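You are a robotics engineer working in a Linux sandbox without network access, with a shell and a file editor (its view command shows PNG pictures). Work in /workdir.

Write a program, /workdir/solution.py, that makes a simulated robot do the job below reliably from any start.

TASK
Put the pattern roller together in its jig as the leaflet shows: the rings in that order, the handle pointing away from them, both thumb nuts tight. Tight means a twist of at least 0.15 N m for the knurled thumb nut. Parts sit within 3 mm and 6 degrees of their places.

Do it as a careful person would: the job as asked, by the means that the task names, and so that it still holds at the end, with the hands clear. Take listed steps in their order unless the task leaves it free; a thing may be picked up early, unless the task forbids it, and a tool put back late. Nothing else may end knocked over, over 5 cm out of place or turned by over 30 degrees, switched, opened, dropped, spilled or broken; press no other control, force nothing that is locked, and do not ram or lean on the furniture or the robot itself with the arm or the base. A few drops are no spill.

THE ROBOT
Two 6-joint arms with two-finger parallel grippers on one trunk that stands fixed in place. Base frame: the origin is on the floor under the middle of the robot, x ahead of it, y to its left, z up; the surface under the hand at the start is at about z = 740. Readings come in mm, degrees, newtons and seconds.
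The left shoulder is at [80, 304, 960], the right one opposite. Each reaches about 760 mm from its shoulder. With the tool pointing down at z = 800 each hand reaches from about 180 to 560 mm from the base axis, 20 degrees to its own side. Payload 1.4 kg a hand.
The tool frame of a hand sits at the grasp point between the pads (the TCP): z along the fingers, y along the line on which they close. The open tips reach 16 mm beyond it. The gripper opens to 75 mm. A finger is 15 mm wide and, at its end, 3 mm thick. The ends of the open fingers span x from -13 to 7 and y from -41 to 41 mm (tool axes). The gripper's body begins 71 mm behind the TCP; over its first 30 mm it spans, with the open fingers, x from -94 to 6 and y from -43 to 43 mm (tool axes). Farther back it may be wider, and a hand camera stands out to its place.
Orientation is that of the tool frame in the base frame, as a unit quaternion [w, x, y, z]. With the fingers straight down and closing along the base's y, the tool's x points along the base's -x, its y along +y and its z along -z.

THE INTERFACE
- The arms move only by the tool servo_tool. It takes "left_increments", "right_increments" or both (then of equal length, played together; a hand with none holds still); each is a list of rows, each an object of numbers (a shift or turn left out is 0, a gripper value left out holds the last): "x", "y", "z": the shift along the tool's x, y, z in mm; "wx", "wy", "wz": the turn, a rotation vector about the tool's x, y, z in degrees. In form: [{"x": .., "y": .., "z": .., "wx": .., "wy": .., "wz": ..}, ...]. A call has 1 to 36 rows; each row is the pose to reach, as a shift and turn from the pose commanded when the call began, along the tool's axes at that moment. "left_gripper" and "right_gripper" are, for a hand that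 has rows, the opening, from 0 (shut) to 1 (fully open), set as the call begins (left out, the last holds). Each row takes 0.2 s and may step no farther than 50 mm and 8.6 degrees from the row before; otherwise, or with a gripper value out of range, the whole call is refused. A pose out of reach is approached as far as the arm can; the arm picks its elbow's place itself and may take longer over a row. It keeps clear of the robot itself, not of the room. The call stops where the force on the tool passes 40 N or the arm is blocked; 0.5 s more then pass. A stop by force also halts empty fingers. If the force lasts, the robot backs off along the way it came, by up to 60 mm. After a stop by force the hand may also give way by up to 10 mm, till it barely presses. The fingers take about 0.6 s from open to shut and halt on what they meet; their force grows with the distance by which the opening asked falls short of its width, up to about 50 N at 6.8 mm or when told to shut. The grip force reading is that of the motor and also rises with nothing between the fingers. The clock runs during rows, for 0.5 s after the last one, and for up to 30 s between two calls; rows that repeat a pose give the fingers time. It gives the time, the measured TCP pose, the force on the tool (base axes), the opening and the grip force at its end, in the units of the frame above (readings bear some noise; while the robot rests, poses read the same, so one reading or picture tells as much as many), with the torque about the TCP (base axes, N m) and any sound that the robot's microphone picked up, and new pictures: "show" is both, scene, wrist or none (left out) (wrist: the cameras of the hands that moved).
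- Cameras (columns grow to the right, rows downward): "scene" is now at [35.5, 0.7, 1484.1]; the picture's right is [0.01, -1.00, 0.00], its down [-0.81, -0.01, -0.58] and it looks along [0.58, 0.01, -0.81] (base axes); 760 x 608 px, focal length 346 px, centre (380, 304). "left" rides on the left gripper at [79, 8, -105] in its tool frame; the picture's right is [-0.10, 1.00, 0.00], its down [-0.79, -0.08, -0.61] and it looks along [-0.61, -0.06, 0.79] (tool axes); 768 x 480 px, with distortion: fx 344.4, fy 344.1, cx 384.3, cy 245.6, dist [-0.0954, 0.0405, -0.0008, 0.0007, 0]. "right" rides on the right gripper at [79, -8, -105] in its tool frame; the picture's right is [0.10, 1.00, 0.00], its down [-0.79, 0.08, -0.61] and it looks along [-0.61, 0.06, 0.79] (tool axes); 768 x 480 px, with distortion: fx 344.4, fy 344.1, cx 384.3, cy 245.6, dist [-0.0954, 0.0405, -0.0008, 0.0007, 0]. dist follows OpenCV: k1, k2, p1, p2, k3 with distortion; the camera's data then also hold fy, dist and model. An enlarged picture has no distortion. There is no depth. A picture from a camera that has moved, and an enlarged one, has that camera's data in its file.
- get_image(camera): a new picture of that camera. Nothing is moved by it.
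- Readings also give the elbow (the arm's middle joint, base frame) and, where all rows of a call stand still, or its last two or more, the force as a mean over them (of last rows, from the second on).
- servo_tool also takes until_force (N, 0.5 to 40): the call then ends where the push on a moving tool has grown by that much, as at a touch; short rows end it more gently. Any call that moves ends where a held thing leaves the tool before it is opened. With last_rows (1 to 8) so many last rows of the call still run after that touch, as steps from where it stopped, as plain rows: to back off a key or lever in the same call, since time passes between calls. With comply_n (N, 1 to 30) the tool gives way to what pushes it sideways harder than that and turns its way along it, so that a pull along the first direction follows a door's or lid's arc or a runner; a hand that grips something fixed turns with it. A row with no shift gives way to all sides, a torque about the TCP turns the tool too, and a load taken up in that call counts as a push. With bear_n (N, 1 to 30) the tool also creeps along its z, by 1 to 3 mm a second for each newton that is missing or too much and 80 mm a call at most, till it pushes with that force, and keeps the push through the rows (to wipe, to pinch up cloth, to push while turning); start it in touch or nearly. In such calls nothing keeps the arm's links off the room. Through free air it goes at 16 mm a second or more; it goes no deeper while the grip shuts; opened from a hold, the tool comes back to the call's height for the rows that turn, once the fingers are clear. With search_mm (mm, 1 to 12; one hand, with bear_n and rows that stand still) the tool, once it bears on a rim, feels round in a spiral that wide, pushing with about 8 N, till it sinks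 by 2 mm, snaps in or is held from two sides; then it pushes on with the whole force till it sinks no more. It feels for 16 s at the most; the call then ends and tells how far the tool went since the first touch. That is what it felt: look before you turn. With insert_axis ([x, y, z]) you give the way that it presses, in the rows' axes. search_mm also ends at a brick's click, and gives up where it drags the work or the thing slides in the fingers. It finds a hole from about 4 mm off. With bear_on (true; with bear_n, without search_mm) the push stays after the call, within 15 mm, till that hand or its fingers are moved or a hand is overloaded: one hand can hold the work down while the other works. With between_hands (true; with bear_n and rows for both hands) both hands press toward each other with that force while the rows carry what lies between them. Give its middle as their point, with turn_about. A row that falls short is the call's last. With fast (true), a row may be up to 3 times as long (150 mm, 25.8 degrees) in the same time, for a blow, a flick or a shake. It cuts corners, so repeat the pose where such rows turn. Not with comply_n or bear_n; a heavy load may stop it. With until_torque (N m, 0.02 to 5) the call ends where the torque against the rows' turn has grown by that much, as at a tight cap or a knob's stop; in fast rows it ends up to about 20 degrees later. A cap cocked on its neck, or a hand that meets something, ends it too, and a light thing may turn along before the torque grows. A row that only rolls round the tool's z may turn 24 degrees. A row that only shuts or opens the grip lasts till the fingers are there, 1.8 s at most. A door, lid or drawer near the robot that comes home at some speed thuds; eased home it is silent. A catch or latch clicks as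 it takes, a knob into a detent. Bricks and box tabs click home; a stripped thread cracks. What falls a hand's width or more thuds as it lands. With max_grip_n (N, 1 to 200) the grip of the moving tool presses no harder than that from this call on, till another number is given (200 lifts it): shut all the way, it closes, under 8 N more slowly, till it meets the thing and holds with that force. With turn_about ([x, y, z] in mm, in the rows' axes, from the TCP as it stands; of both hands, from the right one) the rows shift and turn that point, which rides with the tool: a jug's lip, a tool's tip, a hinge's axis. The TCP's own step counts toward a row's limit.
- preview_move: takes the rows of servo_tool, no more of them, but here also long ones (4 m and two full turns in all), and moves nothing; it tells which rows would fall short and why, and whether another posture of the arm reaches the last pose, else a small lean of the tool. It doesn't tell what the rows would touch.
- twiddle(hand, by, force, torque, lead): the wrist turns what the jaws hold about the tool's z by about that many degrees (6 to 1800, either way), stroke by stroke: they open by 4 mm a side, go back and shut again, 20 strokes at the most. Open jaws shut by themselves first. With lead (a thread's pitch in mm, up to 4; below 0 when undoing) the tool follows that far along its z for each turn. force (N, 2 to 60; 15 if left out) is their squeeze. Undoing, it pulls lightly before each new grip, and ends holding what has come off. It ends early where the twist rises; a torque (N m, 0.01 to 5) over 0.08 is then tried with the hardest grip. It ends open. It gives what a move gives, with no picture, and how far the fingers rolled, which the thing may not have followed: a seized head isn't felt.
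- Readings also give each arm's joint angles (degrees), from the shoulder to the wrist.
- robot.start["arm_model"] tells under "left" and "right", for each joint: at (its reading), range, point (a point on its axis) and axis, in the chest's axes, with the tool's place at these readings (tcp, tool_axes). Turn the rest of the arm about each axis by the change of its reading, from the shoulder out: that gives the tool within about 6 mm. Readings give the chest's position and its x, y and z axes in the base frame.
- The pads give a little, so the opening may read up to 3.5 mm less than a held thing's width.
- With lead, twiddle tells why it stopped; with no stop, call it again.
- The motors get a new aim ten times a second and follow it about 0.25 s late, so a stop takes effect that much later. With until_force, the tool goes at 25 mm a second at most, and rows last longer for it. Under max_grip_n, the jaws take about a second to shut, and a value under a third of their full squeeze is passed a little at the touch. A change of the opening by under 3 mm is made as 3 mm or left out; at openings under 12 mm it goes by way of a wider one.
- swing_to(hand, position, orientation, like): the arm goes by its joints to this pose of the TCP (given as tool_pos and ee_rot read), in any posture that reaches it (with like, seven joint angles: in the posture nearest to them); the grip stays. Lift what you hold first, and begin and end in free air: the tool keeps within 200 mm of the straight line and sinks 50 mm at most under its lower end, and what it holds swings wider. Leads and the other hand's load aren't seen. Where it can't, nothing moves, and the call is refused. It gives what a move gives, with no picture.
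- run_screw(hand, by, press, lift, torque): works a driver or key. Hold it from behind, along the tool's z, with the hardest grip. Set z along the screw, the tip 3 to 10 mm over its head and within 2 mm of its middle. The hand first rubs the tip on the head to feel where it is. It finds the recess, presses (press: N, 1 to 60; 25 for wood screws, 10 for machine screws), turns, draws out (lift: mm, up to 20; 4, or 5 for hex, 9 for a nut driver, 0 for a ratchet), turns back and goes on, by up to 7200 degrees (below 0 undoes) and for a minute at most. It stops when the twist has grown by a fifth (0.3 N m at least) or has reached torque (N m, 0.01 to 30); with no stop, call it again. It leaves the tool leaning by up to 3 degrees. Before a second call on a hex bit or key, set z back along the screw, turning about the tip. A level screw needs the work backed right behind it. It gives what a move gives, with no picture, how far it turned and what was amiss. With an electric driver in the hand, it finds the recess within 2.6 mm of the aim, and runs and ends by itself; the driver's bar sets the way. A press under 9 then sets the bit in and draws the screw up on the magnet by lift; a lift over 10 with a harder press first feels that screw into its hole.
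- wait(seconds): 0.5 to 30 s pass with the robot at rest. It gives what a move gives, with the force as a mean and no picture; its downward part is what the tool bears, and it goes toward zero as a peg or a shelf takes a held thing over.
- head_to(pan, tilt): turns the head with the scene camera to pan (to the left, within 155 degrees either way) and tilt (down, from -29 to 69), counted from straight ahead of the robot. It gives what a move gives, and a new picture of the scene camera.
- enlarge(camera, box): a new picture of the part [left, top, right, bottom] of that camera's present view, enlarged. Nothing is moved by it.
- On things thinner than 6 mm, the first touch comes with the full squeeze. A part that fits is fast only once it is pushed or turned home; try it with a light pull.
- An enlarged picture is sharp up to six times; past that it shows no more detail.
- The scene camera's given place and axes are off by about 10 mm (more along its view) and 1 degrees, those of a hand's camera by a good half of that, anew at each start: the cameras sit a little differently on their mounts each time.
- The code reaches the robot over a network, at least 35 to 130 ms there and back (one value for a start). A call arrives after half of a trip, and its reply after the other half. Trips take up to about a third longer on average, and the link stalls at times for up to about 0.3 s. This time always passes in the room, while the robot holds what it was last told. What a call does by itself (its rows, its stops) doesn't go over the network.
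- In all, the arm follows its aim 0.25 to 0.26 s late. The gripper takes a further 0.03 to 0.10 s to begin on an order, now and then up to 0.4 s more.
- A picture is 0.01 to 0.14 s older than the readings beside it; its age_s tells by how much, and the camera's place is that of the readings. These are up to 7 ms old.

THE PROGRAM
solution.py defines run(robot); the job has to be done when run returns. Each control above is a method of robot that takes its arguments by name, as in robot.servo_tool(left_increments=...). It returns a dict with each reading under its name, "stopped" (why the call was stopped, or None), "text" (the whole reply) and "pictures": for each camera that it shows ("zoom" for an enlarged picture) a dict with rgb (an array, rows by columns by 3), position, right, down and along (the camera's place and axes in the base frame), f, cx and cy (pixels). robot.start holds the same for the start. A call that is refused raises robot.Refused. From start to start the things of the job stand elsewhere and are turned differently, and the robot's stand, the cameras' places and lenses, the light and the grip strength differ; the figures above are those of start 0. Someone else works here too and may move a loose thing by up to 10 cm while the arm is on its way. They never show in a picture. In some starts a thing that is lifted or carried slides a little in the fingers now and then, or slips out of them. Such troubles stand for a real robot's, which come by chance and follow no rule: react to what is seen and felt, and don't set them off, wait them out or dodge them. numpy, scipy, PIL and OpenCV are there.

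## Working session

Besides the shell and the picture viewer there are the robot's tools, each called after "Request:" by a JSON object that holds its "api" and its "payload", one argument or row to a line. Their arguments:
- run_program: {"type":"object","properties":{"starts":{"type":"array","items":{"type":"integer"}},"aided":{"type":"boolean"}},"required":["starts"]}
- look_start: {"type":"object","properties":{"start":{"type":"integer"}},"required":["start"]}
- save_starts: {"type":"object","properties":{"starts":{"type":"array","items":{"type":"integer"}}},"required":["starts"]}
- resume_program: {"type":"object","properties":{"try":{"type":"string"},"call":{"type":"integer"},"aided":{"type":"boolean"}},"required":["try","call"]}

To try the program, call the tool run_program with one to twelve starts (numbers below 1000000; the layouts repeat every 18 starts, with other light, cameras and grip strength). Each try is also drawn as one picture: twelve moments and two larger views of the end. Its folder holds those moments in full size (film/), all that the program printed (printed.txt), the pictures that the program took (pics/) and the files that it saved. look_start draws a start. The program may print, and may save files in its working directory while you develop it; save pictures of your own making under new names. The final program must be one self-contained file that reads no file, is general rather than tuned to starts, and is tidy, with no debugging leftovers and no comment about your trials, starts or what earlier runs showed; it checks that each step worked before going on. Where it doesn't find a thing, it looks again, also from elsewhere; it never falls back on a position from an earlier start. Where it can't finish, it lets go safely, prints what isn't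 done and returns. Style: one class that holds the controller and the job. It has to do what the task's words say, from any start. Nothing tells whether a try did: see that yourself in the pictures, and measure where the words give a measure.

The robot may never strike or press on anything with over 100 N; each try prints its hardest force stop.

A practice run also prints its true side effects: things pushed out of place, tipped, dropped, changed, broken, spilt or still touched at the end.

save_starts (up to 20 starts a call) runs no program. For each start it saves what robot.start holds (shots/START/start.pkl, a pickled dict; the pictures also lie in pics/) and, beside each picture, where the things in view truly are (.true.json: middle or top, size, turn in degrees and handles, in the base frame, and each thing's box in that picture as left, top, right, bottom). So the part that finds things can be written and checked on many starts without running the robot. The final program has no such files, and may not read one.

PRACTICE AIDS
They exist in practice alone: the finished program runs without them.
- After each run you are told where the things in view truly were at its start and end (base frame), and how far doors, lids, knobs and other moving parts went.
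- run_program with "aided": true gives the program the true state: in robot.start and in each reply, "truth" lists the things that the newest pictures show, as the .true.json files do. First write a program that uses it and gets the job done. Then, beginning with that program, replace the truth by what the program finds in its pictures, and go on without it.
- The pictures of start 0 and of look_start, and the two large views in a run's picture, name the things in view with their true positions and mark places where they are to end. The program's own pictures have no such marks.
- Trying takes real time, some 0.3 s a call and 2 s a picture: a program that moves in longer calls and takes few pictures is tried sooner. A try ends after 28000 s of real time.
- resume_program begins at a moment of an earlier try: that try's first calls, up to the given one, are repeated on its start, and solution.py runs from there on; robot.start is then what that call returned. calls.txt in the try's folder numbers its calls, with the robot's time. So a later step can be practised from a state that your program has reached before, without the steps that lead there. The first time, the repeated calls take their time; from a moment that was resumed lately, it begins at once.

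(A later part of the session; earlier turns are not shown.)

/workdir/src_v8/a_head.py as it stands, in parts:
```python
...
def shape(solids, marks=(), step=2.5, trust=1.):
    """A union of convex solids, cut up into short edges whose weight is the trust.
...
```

View /workdir/runs/038_start70/film.png

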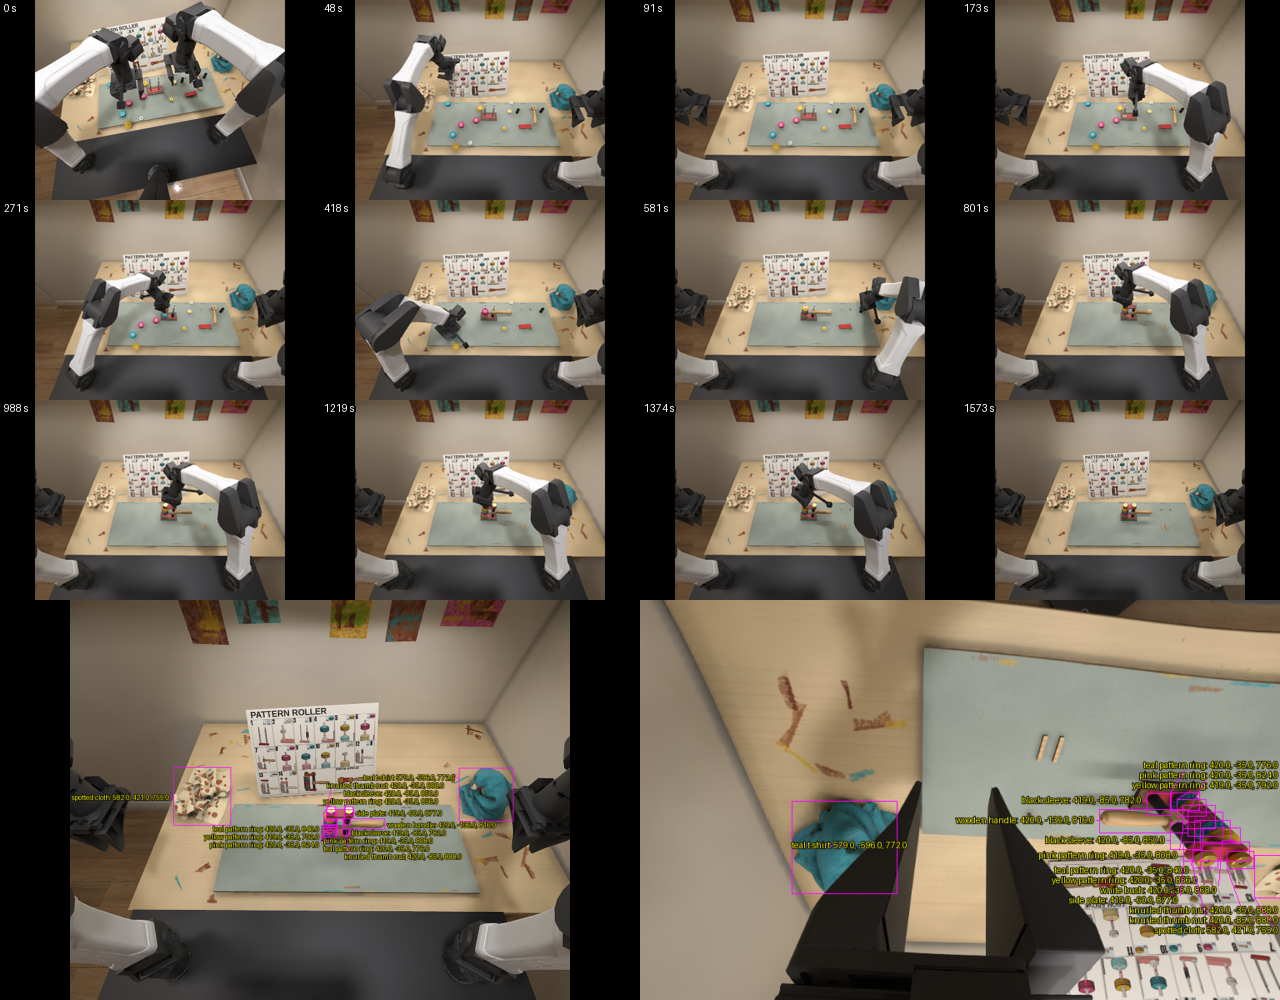

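```bash
cd /workdir && cat > dev/ct.py <<'E'
import sys
run,first=sys.argv[1],float(sys.argv[2]); last=float(sys.argv[3]) if len(sys.argv)>3 else 1e9
c=[l.split() for l in open('/workdir/runs/%s/calls.txt'%run)]
out=[];prev=0
for x in c:
    t=float(x[1]); d=t-prev; prev=t
    if t<first or t>last: continue
    if x[3]=='servo_tool': out.append('%.1f'%d)
    elif x[3]=='head_to': out.append('\nHEAD(%s,%d)'%(x[0],t))
    elif x[3]=='preview_move':
        if not out or not out[-1].startswith('\nP'): out.append('\nP(%s,%d)'%(x[0],t))
    elif not out or out[-1]!='|': out.append('|')
print(' '.join(out))
E
python dev/ct.py 038_start70 690; echo; python dev/ct.py 038_start71 900; cat src/z_debug.py | head -130
```

```text
2.2 0.9 1.6 3.5 1.4 2.6 0.9 1.4 3.5 1.4 2.5 1.0 1.5 3.6 1.4 2.5 | 1.0 1.4 3.6 1.3 2.6 1.5 3.6 1.3 2.6 0.9 1.4 3.6 1.3 2.6 | 1.2 1.5 3.6 0.9 2.6 0.9 1.0 1.5 3.6 0.9 2.6 1.5 4.1 1.4 2.5 | 1.2 1.5 3.6 0.9 2.6 1.5 3.6 1.4 2.5 1.4 3.5 1.0 2.5 | 1.1 1.4 3.5 1.0 2.5 1.0 1.5 3.6 1.4 2.5 1.4 3.5 1.2 2.5 | 1.2 1.5 3.6 0.9 2.6 1.7 6.3 1.4 2.5 1.0 1.3 6.4 1.4 2.5 | 1.8 6.4 0.7 2.6 1.1 6.4 0.9 2.6 1.1 3.2 0.8 1.1 | 1.1 1.2 1.7 1.0 1.1 | 1.5 1.4 
P(795,911) 4.1 4.2 
P(798,919) | 1.9 | 1.6 0.9 1.0 1.1 1.5 1.2 | 
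P(810,929) 3.2 
P(812,932) | 1.1 | 1.0 | 2.2 | 1.2 | 1.0 2.0 | 1.2 
P(827,944) 6.6 
P(829,950) 0.9 | 2.1 0.9 1.4 3.9 1.0 2.7 1.0 1.0 0.9 1.4 3.9 1.0 2.7 1.6 3.7 1.0 2.9 | 1.1 1.4 3.9 0.8 2.7 1.4 3.7 1.4 2.8 0.9 1.0 1.5 4.0 0.9 2.8 | 1.1 1.5 4.0 0.9 2.8 1.5 3.8 1.4 2.7 1.6 3.7 1.4 2.7 | 1.1 1.4 3.9 1.0 2.7 1.4 3.9 1.0 2.7 1.4 3.8 0.7 2.7 | 1.2 1.5 4.0 0.9 2.8 1.6 3.7 0.9 2.8 1.5 3.8 1.4 2.7 | 1.2 1.4 4.0 1.1 2.7 1.0 1.2 3.7 3.7 1.4 2.7 1.7 3.8 3.7 1.4 2.7 | 1.0 1.0 3.9 5.4 0.9 2.8 1.1 1.8 1.0 0.9 | 1.4 1.2 
P(946,1164) 1.6 
P(948,1165) | 2.1 1.0 1.6 2.4 1.0 1.1 | 1.2 1.3 2.4 1.4 1.2 | 1.2 1.6 2.5 1.0 1.1 | 1.5 2.5 1.0 1.1 | 1.0 1.2 2.5 1.0 1.3 | 1.6 2.6 0.9 1.4 | 1.2 1.1 2.6 0.8 1.3 | 1.2 1.1 2.6 1.0 1.3 | 1.1 1.2 2.6 1.0 1.1 | 1.5 2.7 0.9 1.4 | 1.4 2.7 0.9 1.4 | 1.9 2.7 0.9 1.4 | 1.6 2.6 1.0 1.4 | 1.3 2.7 1.0 1.3 | 1.4 2.7 1.0 1.3 | 1.4 2.7 1.0 1.3 | 1.9 2.8 0.9 1.4 | 1.3 2.8 0.9 1.4 | 
P(1067,1297) 4.8 
HEAD(1069,1302) | 2.1 
P(1079,1306) 4.3 
P(1081,1310) | 2.2 1.6 2.7 0.8 1.3 | 1.3 2.8 0.9 1.3 | 1.9 2.8 0.9 1.4 | 1.3 2.9 1.0 1.3 | 1.4 2.8 1.0 1.3 | 1.6 2.8 0.9 1.4 | 1.4 2.9 0.9 1.4 | 1.4 2.8 1.0 1.3 | 1.0 1.4 2.9 1.4 1.3 | 1.1 0.9 1.7 2.9 1.0 1.3 | 1.6 2.9 1.0 1.3 | 1.4 2.9 0.8 1.4 | 1.1 1.5 3.0 0.7 1.4 | 1.3 3.0 0.9 1.4 | 1.3 3.0 1.4 1.3 | 1.4 2.9 0.9 1.4 | 1.3 3.4 1.0 1.3 | 1.1 1.7 3.4 0.9 1.4 | 1.4 3.4 0.9 1.4 | 
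P(1204,1454) 4.6 
HEAD(1206,1460) | 1.7 
P(1216,1463) 4.3 
P(1218,1467) | 1.9 0.9 1.4 3.0 1.0 1.3 | 1.4 3.0 1.0 1.3 | 1.3 3.5 0.9 1.4 | 1.9 3.4 1.0 1.3 | 1.5 3.0 1.0 1.3 | 1.3 3.5 0.9 1.4 | 1.8 3.2 0.9 1.3 | 1.4 3.1 0.9 1.4 | 1.5 3.6 0.7 1.4 | 1.8 3.6 0.9 1.4 | 1.4 3.6 0.9 1.4 | 1.9 3.5 1.0 1.3 | 1.3 1.1 0.9 1.0 | 1.5 
P(1302,1568) 4.1

1.2 4.4 1.0 1.5 | 1.2 1.0 1.1 0.9 1.0 | 1.5 1.1 
P(774,916) 4.0 
P(776,920) 4.4 
P(778,924) | 1.7 | 1.8 1.0 1.0 1.4 1.2 | 
P(789,933) 3.1 
P(791,937) | 1.0 | 1.1 | 2.3 | 1.0 | 1.0 2.0 | 1.3 
P(806,948) 4.3 
P(808,952) 4.3 
P(810,957) 1.0 | 2.1 1.0 1.0 1.6 3.6 1.0 2.5 1.7 3.6 1.0 2.5 1.0 1.6 3.6 1.0 2.5 | 1.1 1.4 3.5 1.0 2.6 1.4 3.6 0.9 2.6 1.0 1.6 3.6 1.1 2.5 | 1.1 1.5 1.4 3.6 0.8 2.6 1.6 3.6 0.9 2.6 1.4 3.6 1.0 2.5 | 1.1 1.6 3.6 1.0 2.6 1.8 3.5 0.8 2.6 1.6 3.5 1.2 2.6 | 1.1 1.0 1.6 3.6 0.9 2.6 1.6 3.6 1.0 2.5 1.6 3.6 1.0 2.5 | 1.5 3.6 0.9 2.6 1.4 3.6 0.9 2.6 1.0 1.6 3.6 0.9 2.6 | 1.2 1.2 6.4 1.0 2.6 0.9 1.2 6.4 1.0 2.6 1.0 8.6 1.0 2.2 | 1.1 1.2 1.3 1.0 0.9 | 1.6 1.2 
P(935,1177) 1.6 
P(937,1179) | 2.1 1.0 1.1 1.0 1.0 | 1.6 
P(948,1188) 3.9


# ================= development only =================
import os, pickle, time, traceback, base64, zlib
np.set_printoptions(precision=1, suppress=True, linewidth=220)
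OUT = open('out.txt', 'w')
T0 = time.time()
DBG = Record(view=None, n=0, fits=[], truth=None, seeks=[])
def LOG(*a):
    print(*a, file=OUT, flush=True)
def desc(T):
    return '%s h%.0f l%.0f r%.0f' % (T[:3, 3], np.degrees(np.arctan2(-T[0, 1], T[1, 1])), np.degrees(np.arcsin(-T[2, 0].clip(-1, 1))), np.degrees(np.arcsin(T[2, 1].clip(-1, 1))))
def pdesc(T):
    return '%s ax%s yaw%.1f' % (T[:3, 3], np.degrees(np.arcsin(T[:2, 2].clip(-1, 1))) * np.sign(T[2, 2]), np.degrees(np.arctan2(T[1, 0], T[0, 0])))
def snap(self, tag, things, screens=()):
    v = DBG.view; DBG.n += 1
    im = np.clip(v.rgb, 0, 255).astype(np.uint8).copy()
    try:
        for u in self.project(v, self.outline(v, things, screens)[0])[0]: cv2.circle(im, tuple((u * 16).astype(int)), 14, (0, 255, 0), -1, cv2.LINE_AA, 4)
    except Exception: pass
    cv2.putText(im, '%d %s' % (DBG.n, tag), (5, 25), 0, .8, (255, 255, 255), 2)
    cv2.imwrite('d%03d.jpg' % DBG.n, im[..., ::-1], [1, 80])
    return '#%d' % DBG.n
def true_of(name, near):
    T = DBG.truth
    if not T: return ''
    T = T['things'] if isinstance(T, dict) else T
    for t in T:
        if 'board' in t['name']: DBG.board = np.array([*t['centre'][:2], 752])
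    c = [t for t in T if name.split()[0] in t['name']]
    if not c or not hasattr(DBG, 'board'): return ''
    t = min(c, key=lambda t: norm(t['centre'] - DBG.board - near))
    return 'TRUE %s t%s y%s' % (t['centre'] - DBG.board - JIG[:3, 3] * (near[2] > 60), t.get('tilt'), t.get('yaw'))
def wrap(name, after=None, before=None):
    inner = getattr(Roller, name)
    def outer(self, *a, **k):
        if before: before(self, *a, **k)
        mark = len(DBG.fits)
        try:
            r = inner(self, *a, **k)
        except RuntimeError as e:
            LOG('%6.1f !! %s: %s' % (self.state['time_s'], name, e), np.array(DBG.fits[mark:][-4:]) * 100)
            if name in ('inspect', 'check_hold'): LOG('    ', snap(self, 'FAILED ' + name, self.placed(self.parts) + self.carried(a[0]), self.fingers(a[0])))
            raise
        if after:
            m = after(self, r, *a, **k)
            if m: LOG('%6.1f %s:' % (self.state['time_s'], name), m, (np.array(DBG.fits[mark:][-3:]) * 100).round().astype(int) if DBG.fits[mark:] else '')
        return r
    setattr(Roller, name, outer)
def keep(self, r, *a, **k): DBG.view = r
wrap('hand_view', keep); wrap('scene_view', keep)
wrap('fit', lambda self, r, *a, **k: DBG.fits.append(r[1]))
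wrap('seek', lambda self, r, *a, **k: DBG.seeks.append(r[0]))
wrap('survey', lambda self, r, *a: snap(self, 'survey', self.world()) + ' ' + '; '.join('%s %s' % (p.name, p.pose[:3, 3].round()) for p in self.parts))
def bearings_before(self, arm, *a): DBG.tool = self.tool(arm)
wrap('take_bearings', lambda self, r, arm: '%s %s off %s bias %s q3 %.0f v %s' % (arm.name, r, gap(DBG.tool, self.tool(arm)), gap(inv(arm.bias) @ self.tool(arm), self.tool(arm))[:3], self.angles(arm)[2], arm.errors[24:].round()) + ('' if r else snap(self, 'bearings', self.world())), bearings_before)
wrap('detect', lambda self, r, view, name, wanted, screens: '%s %s' % (name, [(round(s, 2), p[:3, 3].round()) for s, p in r]) if len(r) < wanted or any(s < .78 for s, _ in r) else None)
wrap('sight_fingers', lambda self, r, arm: str(arm.errors[18:24]))
def inspect_before(self, arm, part): DBG.pose = part.pose
wrap('inspect', lambda self, r, arm, part: '%s %s moved %s %s %s' % (part.name, pdesc(part.pose), gap(DBG.pose, part.pose), snap(self, 'inspect', [(KINDS[part.name].form, part.pose)], self.fingers(arm)), true_of(part.name, part.pose[:3, 3])), inspect_before)
def hold_before(self, arm, view=None): DBG.hold = arm.held.pose
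wrap('check_hold', lambda self, r, arm, view=None: None if view else '%s slid %s w %.1f F %s %s %s' % ('SINK ' + pdesc(inv(JIG) @ self.tool(arm) @ arm.held.pose) if DBG.pushing else '', gap(DBG.hold, arm.held.pose)[[0, 1, 2, 4]], self.width(arm), np.array(self.state[arm.name + '_wrist_force']).round(), snap(self, 'hold', self.carried(arm), self.fingers(arm)), true_of(arm.held.name, (self.tool(arm) @ arm.held.pose)[:3, 3])), hold_before)
wrap('check_aim', lambda self, r, arm, anchor: '%s corr %s slid %s F %s %s %s' % (pdesc(inv(JIG) @ self.tool(arm) @ arm.held.pose), gap(anchor @ inv(arm.bias) @ self.tool(arm), self.tool(arm))[:3], gap(DBG.hold, arm.held.pose)[[0, 1, 2, 4]], np.array(self.state[arm.name + '_wrist_force']).round(), snap(self, 'aim', [(FRAME, JIG)] + self.placed(self.seated) + self.carried(arm), self.fingers(arm)), true_of(arm.held.name, (self.tool(arm) @ arm.held.pose)[:3, 3])), bearings_before)
def rod_before(self, *a): DBG.seeks.clear()
wrap('find_on_rod', lambda self, r, view, step, screens: '%s score %.2f at seat %.2f median %.2f %s %s' % (None if r is None else (r[2, 3] - step.pose[2, 3]), max(DBG.seeks), DBG.seeks[0], np.median(DBG.seeks), snap(self, 'rod', [(KINDS[step.name].form, step.pose if r is None else r)], screens), true_of(step.name, (step.pose)[:3, 3])), rod_before)
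wrap('approach', lambda self, r, plan: None if r else 'NO', lambda self, plan: LOG('       plan %s %s q%.2f open %s %s %s' % (plan.part.name, plan.arm.name, plan.quality, plan.opening, desc(plan.part.pose @ plan.grasp), '' if not hasattr(plan, 'spot') else plan.carry_out.__name__ + ' to ' + pdesc(plan.spot))))
wrap('release', None, lambda self, arm, opening: LOG('       release at', desc(self.tool(arm)), pdesc(self.tool(arm) @ arm.held.pose) if arm.held else ''))
def follow_before(self, arm, path, pace, *a, **k):
    DBG.pushing = k.get('pushing')
    if np.ndim(pace): LOG('       travel %s to %s pace %s' % (arm.name, desc(arm.bias @ self.forward(arm, path[-1])), np.percentile(pace, (0, 25, 50)).round()))
wrap('follow', None, follow_before)
wrap('reach', lambda self, r, arm, tool, *a: 'miss %s' % gap(self.tool(arm), tool) if self.miss(arm, tool) > (a[0] if a else 1) + .3 else None)
wrap('servo', lambda self, r, arm, *a, **k: ' '.join(x for x in self.state if 'reach' in x))
wrap('sight_nut', lambda self, r, *a: 'height %.2f' % r)
wrap('plan_strokes', lambda self, r, *a: 'q%.2f %s lean %s %s' % (r.quality, r.arm.name, r.lean, r.headings[[0, -1]]) if r.quality else 'none')
wrap('stroke', lambda self, r, plan, part, *a, **k: '%s %s | %s | %s' % (a, (float(r[0]), r[1]), DBG.stroke, true_of('nut', part.pose[:3, 3])))
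def stroke_after(self, r, arm, path, *a, **k):
    if a and np.ndim(a[0]) == 0 and a[0] == 20: DBG.stroke = 'at %s T %s F %s w %.1f %s %s' % (desc(inv(JIG) @ self.tool(arm) @ shift(-.5, 0, 10)), (np.array(self.state[arm.name + '_ft_torque']) * 100).round(), np.array(self.state[arm.name + '_wrist_force']).round(), self.width(arm), str(self.state['stopped'])[:50], true_of('frame', JIG[:3, 3] + 70 * UP))
wrap('follow', stroke_after)
wrap('gauge_squash', lambda self, r, arm, before: 'scale %.3f' % np.linalg.det(arm.held.squash))
wrap('allowed', lambda self, r, *a: None if r else 'NO')
wrap('go_to', lambda self, r, *a: None if r else 'NO')
wrap('thread'); wrap('fetch'); wrap('lay_down'); wrap('screw')
def checkpoint(self, step):
    LOG('===== step', step.index, step.name, 'time %.1f real %.0f' % (self.state['time_s'], time.time() - T0), true_of('frame', JIG[:3, 3] + 70 * UP))
    arms = [{k: v for k, v in vars(a).items() if k != 'lens'} | {'lens': Record(f=a.lens.f, centre=a.lens.centre)} for a in self.arms]
    if not os.path.exists('state%02d.pkl' % step.index): pickle.dump(dict(base=self.base, parts=self.parts, seated=len(self.seated), arms=arms, leaflet=DBG.leaflet, time=self.state['time_s']), open('state%02d.pkl' % step.index, 'wb'))
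wrap('install', None, checkpoint)
def keep_leaflet(self, r, *a): DBG.leaflet = r
wrap('find_leaflet', keep_leaflet)
class Spy:
    def __init__(self, robot): self.robot = robot
    def __getattr__(self, name):
        f = getattr(self.robot, name)
        if name in ('start', 'Refused'): return f
        def call(**k):
            r = f(**k)
            for line in r.get('text', '').split('\n'):
                if 'sound' in line or 'heard' in line: LOG('       SOUND', line)
            if r.get('truth'): DBG.truth = r['truth']
            return r
        return call
RESUME = None
def resume(robot):
    s = pickle.loads(zlib.decompress(base64.b64decode(RESUME)))
    self = Roller.__new__(Roller)
    self.robot, self.state, self.dice, self.shunned = robot, robot.start, np.random.default_rng(0), []; self.doubted = []
    self.base, self.parts, self.seated, self.arms = s['base'], s['parts'], [Record(name=t.name, pose=t.pose) for t in STEPS[:s['seated']]], [Record(**a) for a in s['arms']]
    for a in self.arms: a.errors = np.r_[a.errors, 0, 0, 0][:27]; vars(a).setdefault('play', 0.); vars(a).setdefault('scatter', np.zeros(6)); vars(a).setdefault('doubt', 1.)
    DBG.leaflet = s['leaflet']; self.map_room(s['leaflet'])
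    if 'left_tool_pos' not in self.state: self.state = robot.wait(seconds=.5)
    return self
def run(robot):
    try:
        if RESUME:
            self = resume(Spy(robot))
            print(self.assemble())
            for arm in self.arms: self.park(arm)
        else:
            Roller(Spy(robot)).build()
    except Exception:
        LOG(traceback.format_exc()); print('CRASH', traceback.format_exc().splitlines()[-1])
    LOG('real %.0f' % (time.time() - T0))
```

```bash
cd /workdir && sed -n 946,960p runs/038_start70/calls.txt && cp solution.py final_v8.py && cat > dev/nut70.py <<'E'
import numpy as np
from scipy.spatial.transform import Rotation
OUT=open('out.txt','w')
def run(robot):
    S={'s':robot.wait(seconds=.5)}
    S['s']=robot.get_image(camera='right') | {}
    def log(*a): print(*a,file=OUT,flush=True)
    def nuts(r):
        T=r.get('truth') or []
        T=T['things'] if isinstance(T,dict) else T
        return [(t['name'][-5:],np.round(t['centre'],1).tolist(),t.get('yaw')) for t in T if 'nut' in t['name'] and t['centre'][1]>-60 or 'plate' in t['name']]
    def rot(r):
        w,x,y,z=r['right_ee_rot']; return Rotation.from_quat([x,y,z,w])
    r0=robot.wait(seconds=.5); R0=rot(r0); axis=R0.inv().apply([0,0,1.])
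    def head(r): return (rot(r)*R0.inv()).as_rotvec(degrees=True)[2]
    def servo(tag,rows,**k):
        r=robot.servo_tool(right_increments=rows,**k); S['s']=r
        log('%-14s h%.1f w%.1f g%.0f T%s F%s %s %s %s'%(tag,head(r),r['right_gripper_width'],r['right_grip_force'],r['right_ft_torque'],np.round(r['right_wrist_force']),nuts(r),str(r['stopped'])[:70],[l for l in r['text'].split('\n') if 'sound' in l or 'heard' in l]))
        return r
    def spin(tag,by,step=4,**k):
        n=max(1,int(np.ceil(abs(by)/step)))
        rows=[dict(zip(('wx','wy','wz'),map(float,axis*by*min(i+1,n)/n))) for i in range(n+1)]
        return servo(tag,rows,turn_about=[-.5,0,10],**k)
    def grip(f): servo('grip %d'%f,[{}],right_gripper=0,max_grip_n=f)
    def back():
        servo('open',[{}],right_gripper=33/75,max_grip_n=30)
        spin('back',-head(S['s']),8)
    for f,t in (40,.3),(40,.3),(40,.25),(40,.2),(40,.15),(200,.3),(200,.3),(45,.3),(30,.3),(30,.2),(20,.15):
        grip(f); spin('turn %.2f'%t,-70,until_torque=t); back()
    for f in 40,200:
        grip(f)
        for i in range(10): spin('step',-4)
        back()
    for t in .15,.2,.25,.3,.4:
        grip(200); spin('undo %.2f'%t,24,2,until_torque=t); back()
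E
cp dev/nut70.py solution.py
```

```text
946 1164.0 s preview_move
947 1165.6 s servo_tool
948 1165.6 s preview_move
949 1165.7 s enlarge
950 1165.9 s enlarge
951 1168.0 s servo_tool
952 1169.0 s servo_tool
953 1170.6 s servo_tool
954 1173.0 s servo_tool
955 1174.0 s servo_tool
956 1175.1 s servo_tool
957 1175.1 s enlarge
958 1175.5 s enlarge
959 1176.7 s servo_tool
960 1178.0 s servo_tool
```

Request:
{"api": "resume_program", "payload": {
  "try": "runs/038_start70",
  "call": 952,
  "aided": true
}}

```text
start 70: the program ran to its end; ended at 1324 s after 93 calls; force stops 0; side effects: pb nut is still touched; picture: runs/039_start70/film.png
truly, at the start (base frame, mm): white bush middle [250.0, 50.0, 756.0], turned 33.0 degrees; teal pattern ring middle [296.0, 155.0, 760.0], turned 176.0 degrees; yellow pattern ring middle [479.0, -3.0, 760.0], turned -178.0 degrees; pink pattern ring middle [359.0, 112.0, 760.0], turned 59.0 degrees; pink pattern ring middle [390.0, 20.0, 760.0], turned -176.0 degrees; teal pattern ring middle [514.0, 218.0, 760.0], turned -159.0 degrees; yellow pattern ring middle [228.0, 128.0, 757.0], turned -47.0 degrees; white bush middle [526.0, -219.0, 756.0], turned -33.0 degrees; black sleeve middle [451.0, -248.0, 774.0], turned -169.0 degrees; black sleeve middle [457.0, -405.0, 774.0], turned 33.0 degrees; wooden handle middle [428.0, -355.0, 764.0], turned 171.0 degrees; side plate middle [350.0, -280.0, 761.0], turned -87.0 degrees; knurled thumb nut middle [334.0, -150.0, 759.0], turned 37.0 degrees; knurled thumb nut middle [454.0, -197.0, 759.0], turned 83.0 degrees; roller frame middle [420.0, -60.0, 823.0], turned -90.0 degrees; roller project board middle [385.0, -80.0, 753.0], turned -90.0 degrees
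truly, at the end (base frame, mm): white bush middle [421.0, -35.0, 767.0], turned 26.0 degrees; teal pattern ring middle [435.0, -36.0, 841.0], turned 84.0 degrees; yellow pattern ring middle [426.0, -36.0, 794.0], turned -173.0 degrees; pink pattern ring middle [429.0, -36.0, 810.0], turned -20.0 degrees; pink pattern ring middle [433.0, -36.0, 825.0], turned 154.0 degrees; teal pattern ring middle [424.0, -35.0, 778.0], turned 123.0 degrees; yellow pattern ring middle [438.0, -36.0, 857.0], turned 126.0 degrees; white bush middle [440.0, -36.0, 869.0], turned -52.0 degrees; black sleeve middle [424.0, -86.0, 784.0], turned 177.0 degrees; black sleeve middle [437.0, -86.0, 851.0], turned 9.0 degrees; wooden handle middle [431.0, -137.0, 817.0], turned -90.0 degrees; side plate middle [441.0, -62.0, 877.0], turned -90.0 degrees; knurled thumb nut middle [444.0, -36.0, 888.0], turned 50.0 degrees; knurled thumb nut middle [444.0, -86.0, 888.0], turned 56.0 degrees; roller frame middle [432.0, -61.0, 824.0], turned -90.0 degrees; roller project board middle [385.0, -80.0, 753.0], turned -90.0 degrees
```

View /workdir/runs/038_start54/film.png

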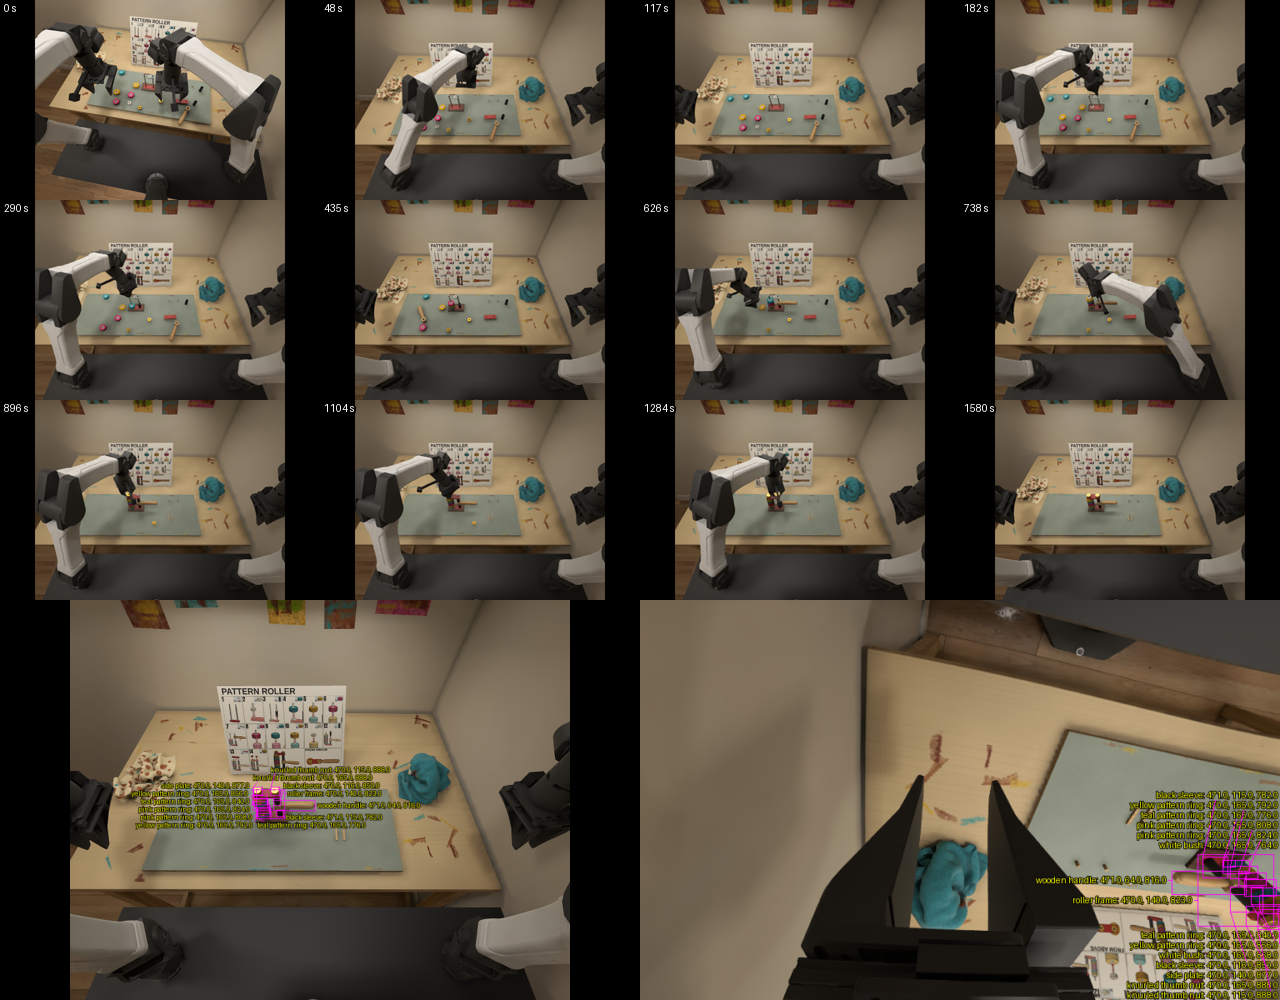

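```bash
cd /workdir && cp final_v8.py solution.py && cut -c1-210 runs/039_start70/out.txt | sed -e "s/('plate'[^)]*), //" -e "s/None \[\]//" | grep -v "^open"
```

```text
grip 40        h-0.0 w22.7 g33 T[-0.01, 0.01, 0.0] F[3. 2. 3.] [('b nut', [420.0, -35.0, 888.0], 50.0)] 
turn 0.30      h-20.0 w21.2 g30 T[0.07, -0.02, -0.12] F[-5. -3.  0.] [('b nut', [419.0, -35.0, 888.0], 49.0)] stopped in row 7 (right hand): the torque grew by the amoun
back           h0.2 w33.5 g0 T[0.02, -0.05, -0.02] F[-5. -3. -1.] [('b nut', [420.0, -35.0, 888.0], 49.0)] 
grip 40        h0.3 w23.0 g38 T[0.02, 0.02, -0.01] F[ 1.  1. -0.] [('b nut', [420.0, -35.0, 888.0], 49.0)] 
turn 0.30      h-22.6 w21.2 g30 T[0.06, 0.03, 0.01] F[-2. -0.  1.] [('b nut', [419.0, -35.0, 888.0], 48.0)] stopped in row 7 (right hand): the torque grew by the amount 
back           h0.1 w33.5 g0 T[-0.02, 0.06, -0.07] F[0. 1. 2.] [('b nut', [420.0, -35.0, 888.0], 48.0)] 
grip 40        h0.0 w23.0 g38 T[0.04, -0.06, 0.01] F[-3. -1.  0.] [('b nut', [421.0, -35.0, 888.0], 48.0)] 
turn 0.25      h-21.9 w21.2 g33 T[0.0, 0.0, -0.05] F[-3. -1. -1.] [('b nut', [419.0, -35.0, 888.0], 48.0)] stopped in row 7 (right hand): the torque grew by the amount a
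back           h-0.3 w33.1 g0 T[-0.02, -0.01, 0.0] F[-1. -0.  0.] [('b nut', [420.0, -35.0, 888.0], 48.0)] 
grip 40        h-0.3 w23.0 g37 T[0.0, -0.05, -0.04] F[3. 1. 3.] [('b nut', [421.0, -35.0, 888.0], 48.0)] 
turn 0.20      h-22.3 w21.2 g33 T[0.02, 0.1, -0.06] F[-0.  1.  1.] [('b nut', [419.0, -35.0, 888.0], 48.0)] stopped in row 7 (right hand): the torque grew by the amount 
back           h-0.0 w33.1 g0 T[-0.01, 0.05, -0.03] F[-0.  0.  0.] [('b nut', [420.0, -35.0, 888.0], 48.0)] 
grip 40        h0.6 w0.0 g0 T[-0.02, 0.04, 0.02] F[-2. -0. -1.] [('b nut', [421.0, -36.0, 888.0], 48.0)] stopped in row 1 (right hand): the held thing left the tool; the
turn 0.15      h-69.2 w0.0 g0 T[0.03, 0.02, 0.04] F[-2. -3. -1.] [('b nut', [415.0, -35.0, 888.0], 48.0)] 
back           h-0.5 w33.1 g0 T[0.03, -0.04, -0.01] F[-0.  1.  0.] [('b nut', [419.0, -35.0, 888.0], 48.0)] 
grip 200       h-0.4 w0.0 g43 T[0.03, -0.05, 0.0] F[-2. -0. -1.] [('b nut', [421.0, -36.0, 888.0], 48.0)] 
turn 0.30      h-69.8 w0.0 g43 T[0.06, 0.0, 0.04] F[-2. -2.  0.] [('b nut', [419.0, -35.0, 888.0], 48.0)] 
back           h-0.6 w33.1 g0 T[-0.01, 0.04, -0.07] F[2. 1. 1.] [('b nut', [419.0, -35.0, 888.0], 48.0)] 
grip 200       h-0.5 w0.0 g44 T[-0.01, -0.01, -0.03] F[-5. -1.  0.] [('b nut', [421.0, -36.0, 888.0], 49.0)] 
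turn 0.30      h-69.9 w0.0 g43 T[0.04, 0.0, 0.01] F[2. 2. 1.] [('b nut', [419.0, -35.0, 888.0], 49.0)] 
back           h-0.7 w33.1 g0 T[0.07, 0.02, 0.02] F[-3. -2. -1.] [('b nut', [418.0, -35.0, 888.0], 49.0)] 
grip 45        h-0.5 w0.0 g44 T[0.02, -0.04, -0.01] F[-4. -0. -0.] [('b nut', [421.0, -35.0, 888.0], 49.0)] 
turn 0.30      h-70.4 w0.0 g43 T[0.01, -0.05, 0.0] F[3. 1. 1.] [('b nut', [418.0, -35.0, 888.0], 50.0)] 
back           h-1.2 w33.1 g0 T[-0.01, -0.02, 0.0] F[-3. -2. -1.] [('b nut', [418.0, -35.0, 888.0], 50.0)] 
grip 30        h-0.8 w0.0 g43 T[0.05, -0.03, -0.02] F[-4. -2. -1.] [('b nut', [421.0, -35.0, 888.0], 49.0)] 
turn 0.30      h-70.8 w0.0 g42 T[0.04, -0.04, 0.03] F[-4. -2. -1.] [('b nut', [419.0, -35.0, 888.0], 49.0)] 
back           h-1.0 w33.1 g0 T[0.02, -0.03, -0.02] F[-6. -3. -2.] [('b nut', [421.0, -35.0, 888.0], 50.0)] 
grip 30        h-0.8 w0.0 g43 T[0.03, 0.02, -0.04] F[-4. -1. -2.] [('b nut', [420.0, -35.0, 888.0], 49.0)] 
turn 0.20      h-70.8 w0.0 g43 T[0.04, -0.01, 0.03] F[-2. -3. -0.] [('b nut', [418.0, -35.0, 888.0], 50.0)] 
back           h-1.1 w33.1 g0 T[0.04, 0.0, 0.0] F[-1.  0. -0.] [('b nut', [419.0, -35.0, 888.0], 50.0)] 
grip 20        h-0.6 w0.0 g43 T[0.03, 0.03, 0.01] F[3. 1. 2.] [('b nut', [421.0, -35.0, 888.0], 49.0)] 
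turn 0.15      h-70.6 w0.0 g43 T[0.06, -0.01, -0.03] F[-0. -1. -1.] [('b nut', [420.0, -35.0, 888.0], 50.0)] 
back           h-0.6 w32.8 g0 T[-0.04, 0.02, -0.03] F[-7. -1.  1.] [('b nut', [441.0, -36.0, 888.0], 50.0)] 
grip 40        h-0.4 w0.0 g12 T[0.01, 0.0, 0.03] F[-0. -0.  0.] [('b nut', [441.0, -36.0, 888.0], 50.0)] 
step           h-4.1 w0.0 g12 T[0.02, -0.03, 0.05] F[6. 4. 0.] [('b nut', [441.0, -36.0, 888.0], 50.0)] 
step           h-8.0 w0.0 g13 T[-0.01, 0.0, -0.01] F[2. 2. 0.] [('b nut', [441.0, -36.0, 888.0], 50.0)] 
step           h-12.4 w0.0 g12 T[-0.02, 0.01, 0.02] F[-1. -1. -1.] [('b nut', [441.0, -36.0, 888.0], 50.0)] 
step           h-16.3 w0.0 g12 T[0.01, 0.02, 0.04] F[-2. -1. -2.] [('b nut', [441.0, -36.0, 888.0], 50.0)] 
step           h-20.3 w0.0 g13 T[0.01, 0.05, 0.02] F[ 4.  2. -0.] [('b nut', [441.0, -36.0, 888.0], 50.0)] 
step           h-24.2 w0.0 g12 T[0.0, 0.02, 0.02] F[3. 2. 1.] [('b nut', [441.0, -36.0, 888.0], 50.0)] 
step           h-28.1 w0.0 g12 T[-0.01, 0.03, -0.02] F[6. 5. 0.] [('b nut', [441.0, -36.0, 888.0], 50.0)] 
step           h-32.3 w0.0 g13 T[-0.04, 0.05, 0.01] F[ 3.  1. -1.] [('b nut', [441.0, -36.0, 888.0], 50.0)] 
step           h-36.1 w0.0 g13 T[0.04, 0.0, 0.03] F[-1. -1. -1.] [('b nut', [441.0, -36.0, 888.0], 50.0)] 
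step           h-40.0 w0.0 g12 T[0.01, -0.02, 0.04] F[ 1. -1. -0.] [('b nut', [441.0, -36.0, 888.0], 50.0)] 
back           h-0.7 w32.8 g0 T[-0.09, 0.08, -0.07] F[-5. -2. -0.] [('b nut', [445.0, -36.0, 888.0], 50.0)] 
grip 200       h-0.4 w0.0 g44 T[-0.01, 0.06, -0.01] F[-4. -2. -1.] [('b nut', [445.0, -36.0, 888.0], 50.0)] 
step           h-4.0 w0.0 g43 T[0.01, -0.02, 0.04] F[2. 1. 0.] [('b nut', [445.0, -36.0, 888.0], 50.0)] 
step           h-7.7 w0.0 g43 T[-0.01, 0.04, 0.01] F[ 2.  1. -0.] [('b nut', [445.0, -36.0, 888.0], 50.0)] 
step           h-12.0 w0.0 g43 T[0.0, 0.02, 0.03] F[ 1. -0. -1.] [('b nut', [445.0, -36.0, 888.0], 50.0)] 
step           h-16.1 w0.0 g44 T[0.01, 0.01, 0.0] F[3. 2. 1.] [('b nut', [445.0, -36.0, 888.0], 50.0)] 
step           h-19.9 w0.0 g44 T[0.01, 0.03, 0.03] F[2. 0. 0.] [('b nut', [445.0, -36.0, 888.0], 50.0)] 
step           h-23.8 w0.0 g43 T[0.03, 0.0, 0.02] F[4. 2. 0.] [('b nut', [445.0, -36.0, 888.0], 50.0)] 
step           h-28.0 w0.0 g43 T[0.0, 0.01, 0.01] F[ 1.  1. -0.] [('b nut', [445.0, -36.0, 888.0], 50.0)] 
step           h-31.9 w0.0 g43 T[0.08, 0.0, 0.04] F[-4. -2. -2.] [('b nut', [445.0, -36.0, 888.0], 50.0)] 
step           h-35.9 w0.0 g43 T[0.0, 0.02, 0.0] F[-0. -1. -1.] [('b nut', [445.0, -36.0, 888.0], 50.0)] 
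step           h-39.8 w0.0 g43 T[0.02, 0.04, 0.04] F[-0. -1. -1.] [('b nut', [445.0, -36.0, 888.0], 50.0)] 
back           h-0.4 w32.8 g0 T[-0.05, 0.04, -0.01] F[3. 3. 1.] [('b nut', [447.0, -36.0, 888.0], 50.0)] 
grip 200       h-0.3 w0.0 g43 T[0.0, 0.06, -0.01] F[-4. -2. -1.] [('b nut', [446.0, -36.0, 888.0], 50.0)] 
undo 0.15      h23.7 w0.0 g43 T[-0.02, 0.0, 0.0] F[-3. -2. -1.] [('b nut', [446.0, -36.0, 888.0], 50.0)] 
back           h0.3 w33.1 g0 T[0.07, -0.04, 0.01] F[-3. -2. -1.] [('b nut', [446.0, -36.0, 888.0], 50.0)] 
grip 200       h0.2 w0.0 g43 T[0.06, 0.01, 0.0] F[-4. -2. -2.] [('b nut', [445.0, -36.0, 888.0], 50.0)] 
undo 0.20      h23.9 w0.0 g43 T[-0.01, -0.01, 0.01] F[-4. -2. -1.] [('b nut', [445.0, -36.0, 888.0], 50.0)] 
back           h0.7 w33.1 g0 T[-0.01, -0.05, 0.02] F[4. 4. 2.] [('b nut', [445.0, -36.0, 888.0], 50.0)] 
grip 200       h0.5 w0.0 g43 T[0.05, -0.02, 0.02] F[-2. -2. -1.] [('b nut', [445.0, -36.0, 888.0], 50.0)] 
undo 0.25      h23.9 w0.0 g43 T[0.0, 0.01, -0.01] F[-3. -2. -0.] [('b nut', [445.0, -36.0, 888.0], 50.0)] 
back           h0.5 w33.1 g0 T[0.04, -0.05, 0.05] F[3. 3. 1.] [('b nut', [445.0, -36.0, 888.0], 50.0)] 
grip 200       h0.4 w0.0 g43 T[0.05, -0.05, 0.02] F[-1.  0. -1.] [('b nut', [444.0, -36.0, 888.0], 50.0)] 
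undo 0.30      h24.0 w0.0 g43 T[-0.01, 0.07, 0.08] F[ 2.  3. -0.] [('b nut', [444.0, -36.0, 888.0], 50.0)] 
back           h0.4 w33.1 g0 T[0.08, -0.04, 0.03] F[3. 2. 0.] [('b nut', [444.0, -36.0, 888.0], 50.0)] 
grip 200       h0.3 w0.0 g43 T[0.04, 0.02, 0.02] F[3. 2. 0.] [('b nut', [444.0, -36.0, 888.0], 50.0)] 
undo 0.40      h23.6 w0.0 g43 T[0.0, -0.04, 0.0] F[-4. -2. -1.] [('b nut', [444.0, -36.0, 888.0], 50.0)] 
back           h0.3 w33.1 g0 T[0.05, -0.03, 0.06] F[4. 2. 0.] [('b nut', [444.0, -36.0, 888.0], 50.0)] 
```

```bash
cd /workdir && grep head_to runs/038_start54/calls.txt; echo; grep head_to runs/038_start63/calls.txt; ls runs/038_start54/pics | sed -n '1,8p;400,406p'; python dev/ct.py 038_start54 1100 1320; cat dev/dm.py
```

```text
5 8.1 s head_to
391 435.0 s head_to
476 519.1 s head_to
493 535.0 s head_to
622 665.4 s head_to
791 849.8 s head_to
979 1155.4 s head_to
996 1176.1 s head_to
1030 1219.4 s head_to

5 5.0 s head_to
80 138.5 s head_to
107 179.0 s head_to
436 498.7 s head_to
644 669.2 s head_to
662 684.9 s head_to
000_left.json
000_left.png
000_right.json
000_right.png
000_scene.json
000_scene.png
006_scene.json
006_scene.png
319_zoom.png
321_zoom.json
321_zoom.png
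325_zoom.json
325_zoom.png
326_zoom.json
326_zoom.png
5.8 1.1 2.4 1.1 1.2 6.1 1.0 2.5 1.2 7.2 1.0 2.5 | 1.4 1.1 1.1 1.0 | 1.5 6.6 
P(972,1145) 3.3 
P(974,1148) | 
P(977,1149) 4.4 
HEAD(979,1155) | 7.8 
P(989,1164) 4.4 
P(991,1169) | 
P(994,1170) 4.5 
HEAD(996,1176) | 7.9 
P(1006,1185) 4.7 
P(1008,1190) | 1.7 1.0 | 1.8 1.0 1.4 1.3 | 1.5 
P(1020,1202) 5.7 
P(1022,1207) | 2.0 1.0 2.1 | 
P(1028,1213) 4.7 
HEAD(1030,1219) | 3.4 
P(1040,1224) 5.6 
P(1042,1230) 1.1 | 1.9 | 1.7 1.1 1.0 1.0 1.5 1.2 | 
P(1055,1242) 4.1 
P(1057,1246) | 1.2 | 1.2 | 1.3 | 2.2 | 1.3 | 1.1 2.1 | 1.5 
P(1074,1259) 3.9 
P(1076,1263) | 2.2 1.7 3.4 1.1 2.2 1.7 3.2 1.0 2.3 1.0 1.1 1.0 1.7 3.2 1.0 2.5 1.0 1.6 3.3 1.0 2.3 | 1.2 1.6 3.3 1.0 2.3 1.0 1.7
import sys,cv2,numpy as np
run=sys.argv[1]; cols=int(sys.argv[2]); ims=[cv2.imread(f'/workdir/runs/{run}/d{int(n):03d}.jpg') for n in sys.argv[3:]]
w=min(768,1800//cols); ims=[cv2.resize(i,(w,w*480//768),interpolation=cv2.INTER_AREA) for i in ims]
while len(ims)%cols: ims.append(ims[0]*0)
cv2.imwrite('/workdir/pics/m.png',np.vstack([np.hstack(ims[k:k+cols]) for k in range(0,len(ims),cols)]))
```

```bash
cd /workdir && cat > dev/pm.py <<'E'
import sys,cv2,glob,numpy as np
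run=sys.argv[1]; cols=int(sys.argv[2]); ims=[]
for n in sys.argv[3:]:
    f=sorted(glob.glob(f'/workdir/runs/{run}/pics/{int(n):03d}_*.png'))
    if not f: print('none',n); continue
    im=cv2.imread(f[0]); w=min(768,1800//cols); h=w*480//768
    s=min(w/im.shape[1],h/im.shape[0]); im=cv2.resize(im,None,fx=s,fy=s,interpolation=cv2.INTER_AREA)
    o=np.zeros((h,w,3),np.uint8); o[:im.shape[0],:im.shape[1]]=im[:h,:w]; cv2.putText(o,n,(5,22),0,.7,(0,255,255),2); ims.append(o)
while len(ims)%cols: ims.append(ims[0]*0)
cv2.imwrite('/workdir/pics/m.png',np.vstack([np.hstack(ims[k:k+cols]) for k in range(0,len(ims),cols)]))
E
sed -n '972,1052p' runs/038_start54/calls.txt | awk '{printf "%s:%s ",$1,substr($4,1,3)}'; echo; ls runs/038_start54/pics | grep png | grep -E "^(9[7-9][0-9]|10[0-5][0-9])_" | tr '\n' ' '
```

```text
972:pre 973:ser 974:pre 975:enl 976:enl 977:pre 978:ser 979:hea 980:enl 981:enl 982:enl 983:enl 984:enl 985:enl 986:enl 987:enl 988:ser 989:pre 990:ser 991:pre 992:enl 993:enl 994:pre 995:ser 996:hea 997:enl 998:enl 999:enl 1000:enl 1001:enl 1002:enl 1003:enl 1004:enl 1005:ser 1006:pre 1007:ser 1008:pre 1009:enl 1010:enl 1011:ser 1012:ser 1013:enl 1014:ser 1015:ser 1016:ser 1017:ser 1018:enl 1019:ser 1020:pre 1021:ser 1022:pre 1023:enl 1024:ser 1025:ser 1026:ser 1027:enl 1028:pre 1029:ser 1030:hea 1031:enl 1032:enl 1033:enl 1034:enl 1035:enl 1036:enl 1037:enl 1038:enl 1039:ser 1040:pre 1041:ser 1042:pre 1043:ser 1044:enl 1045:enl 1046:ser 1047:enl 1048:ser 1049:ser 1050:ser 1051:ser 1052:ser 
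1016_zoom.png 1017_zoom.png 1022_zoom.png 1023_zoom.png 1029_zoom.png 1030_zoom.png 1033_scene.png 1034_zoom.png 1035_zoom.png 1036_zoom.png 1037_zoom.png 1038_zoom.png 1039_zoom.png 1040_zoom.png 1041_zoom.png 1046_zoom.png 1047_zoom.png 1050_scene.png 1051_zoom.png 1052_zoom.png 1053_zoom.png 1054_zoom.png 1055_zoom.png 1056_zoom.png 1057_zoom.png 1058_zoom.png 974_zoom.png 975_zoom.png 996_zoom.png 997_zoom.png 
```

```bash
cd /workdir && ls runs/038_start54/pics | grep png | sort -n | awk -F_ '$1>=1029 && $1<=1102' | sed 's/_zoom.png//' | tr '\n' ' '; python dev/pm.py 038_start54 3 1029 1030 1033 1046 1047 1063 1067 1072 1077 1081 1098 1099
```

```text
1029 1030 1033_scene.png 1034 1035 1036 1037 1038 1039 1040 1041 1046 1047 1050_scene.png 1051 1052 1053 1054 1055 1056 1057 1058 1063 1064 1067 1072 1077 1081 1084_scene.png 1085 1086 1087 1088 1089 1090 1091 1092 1098 1099 1101 
```

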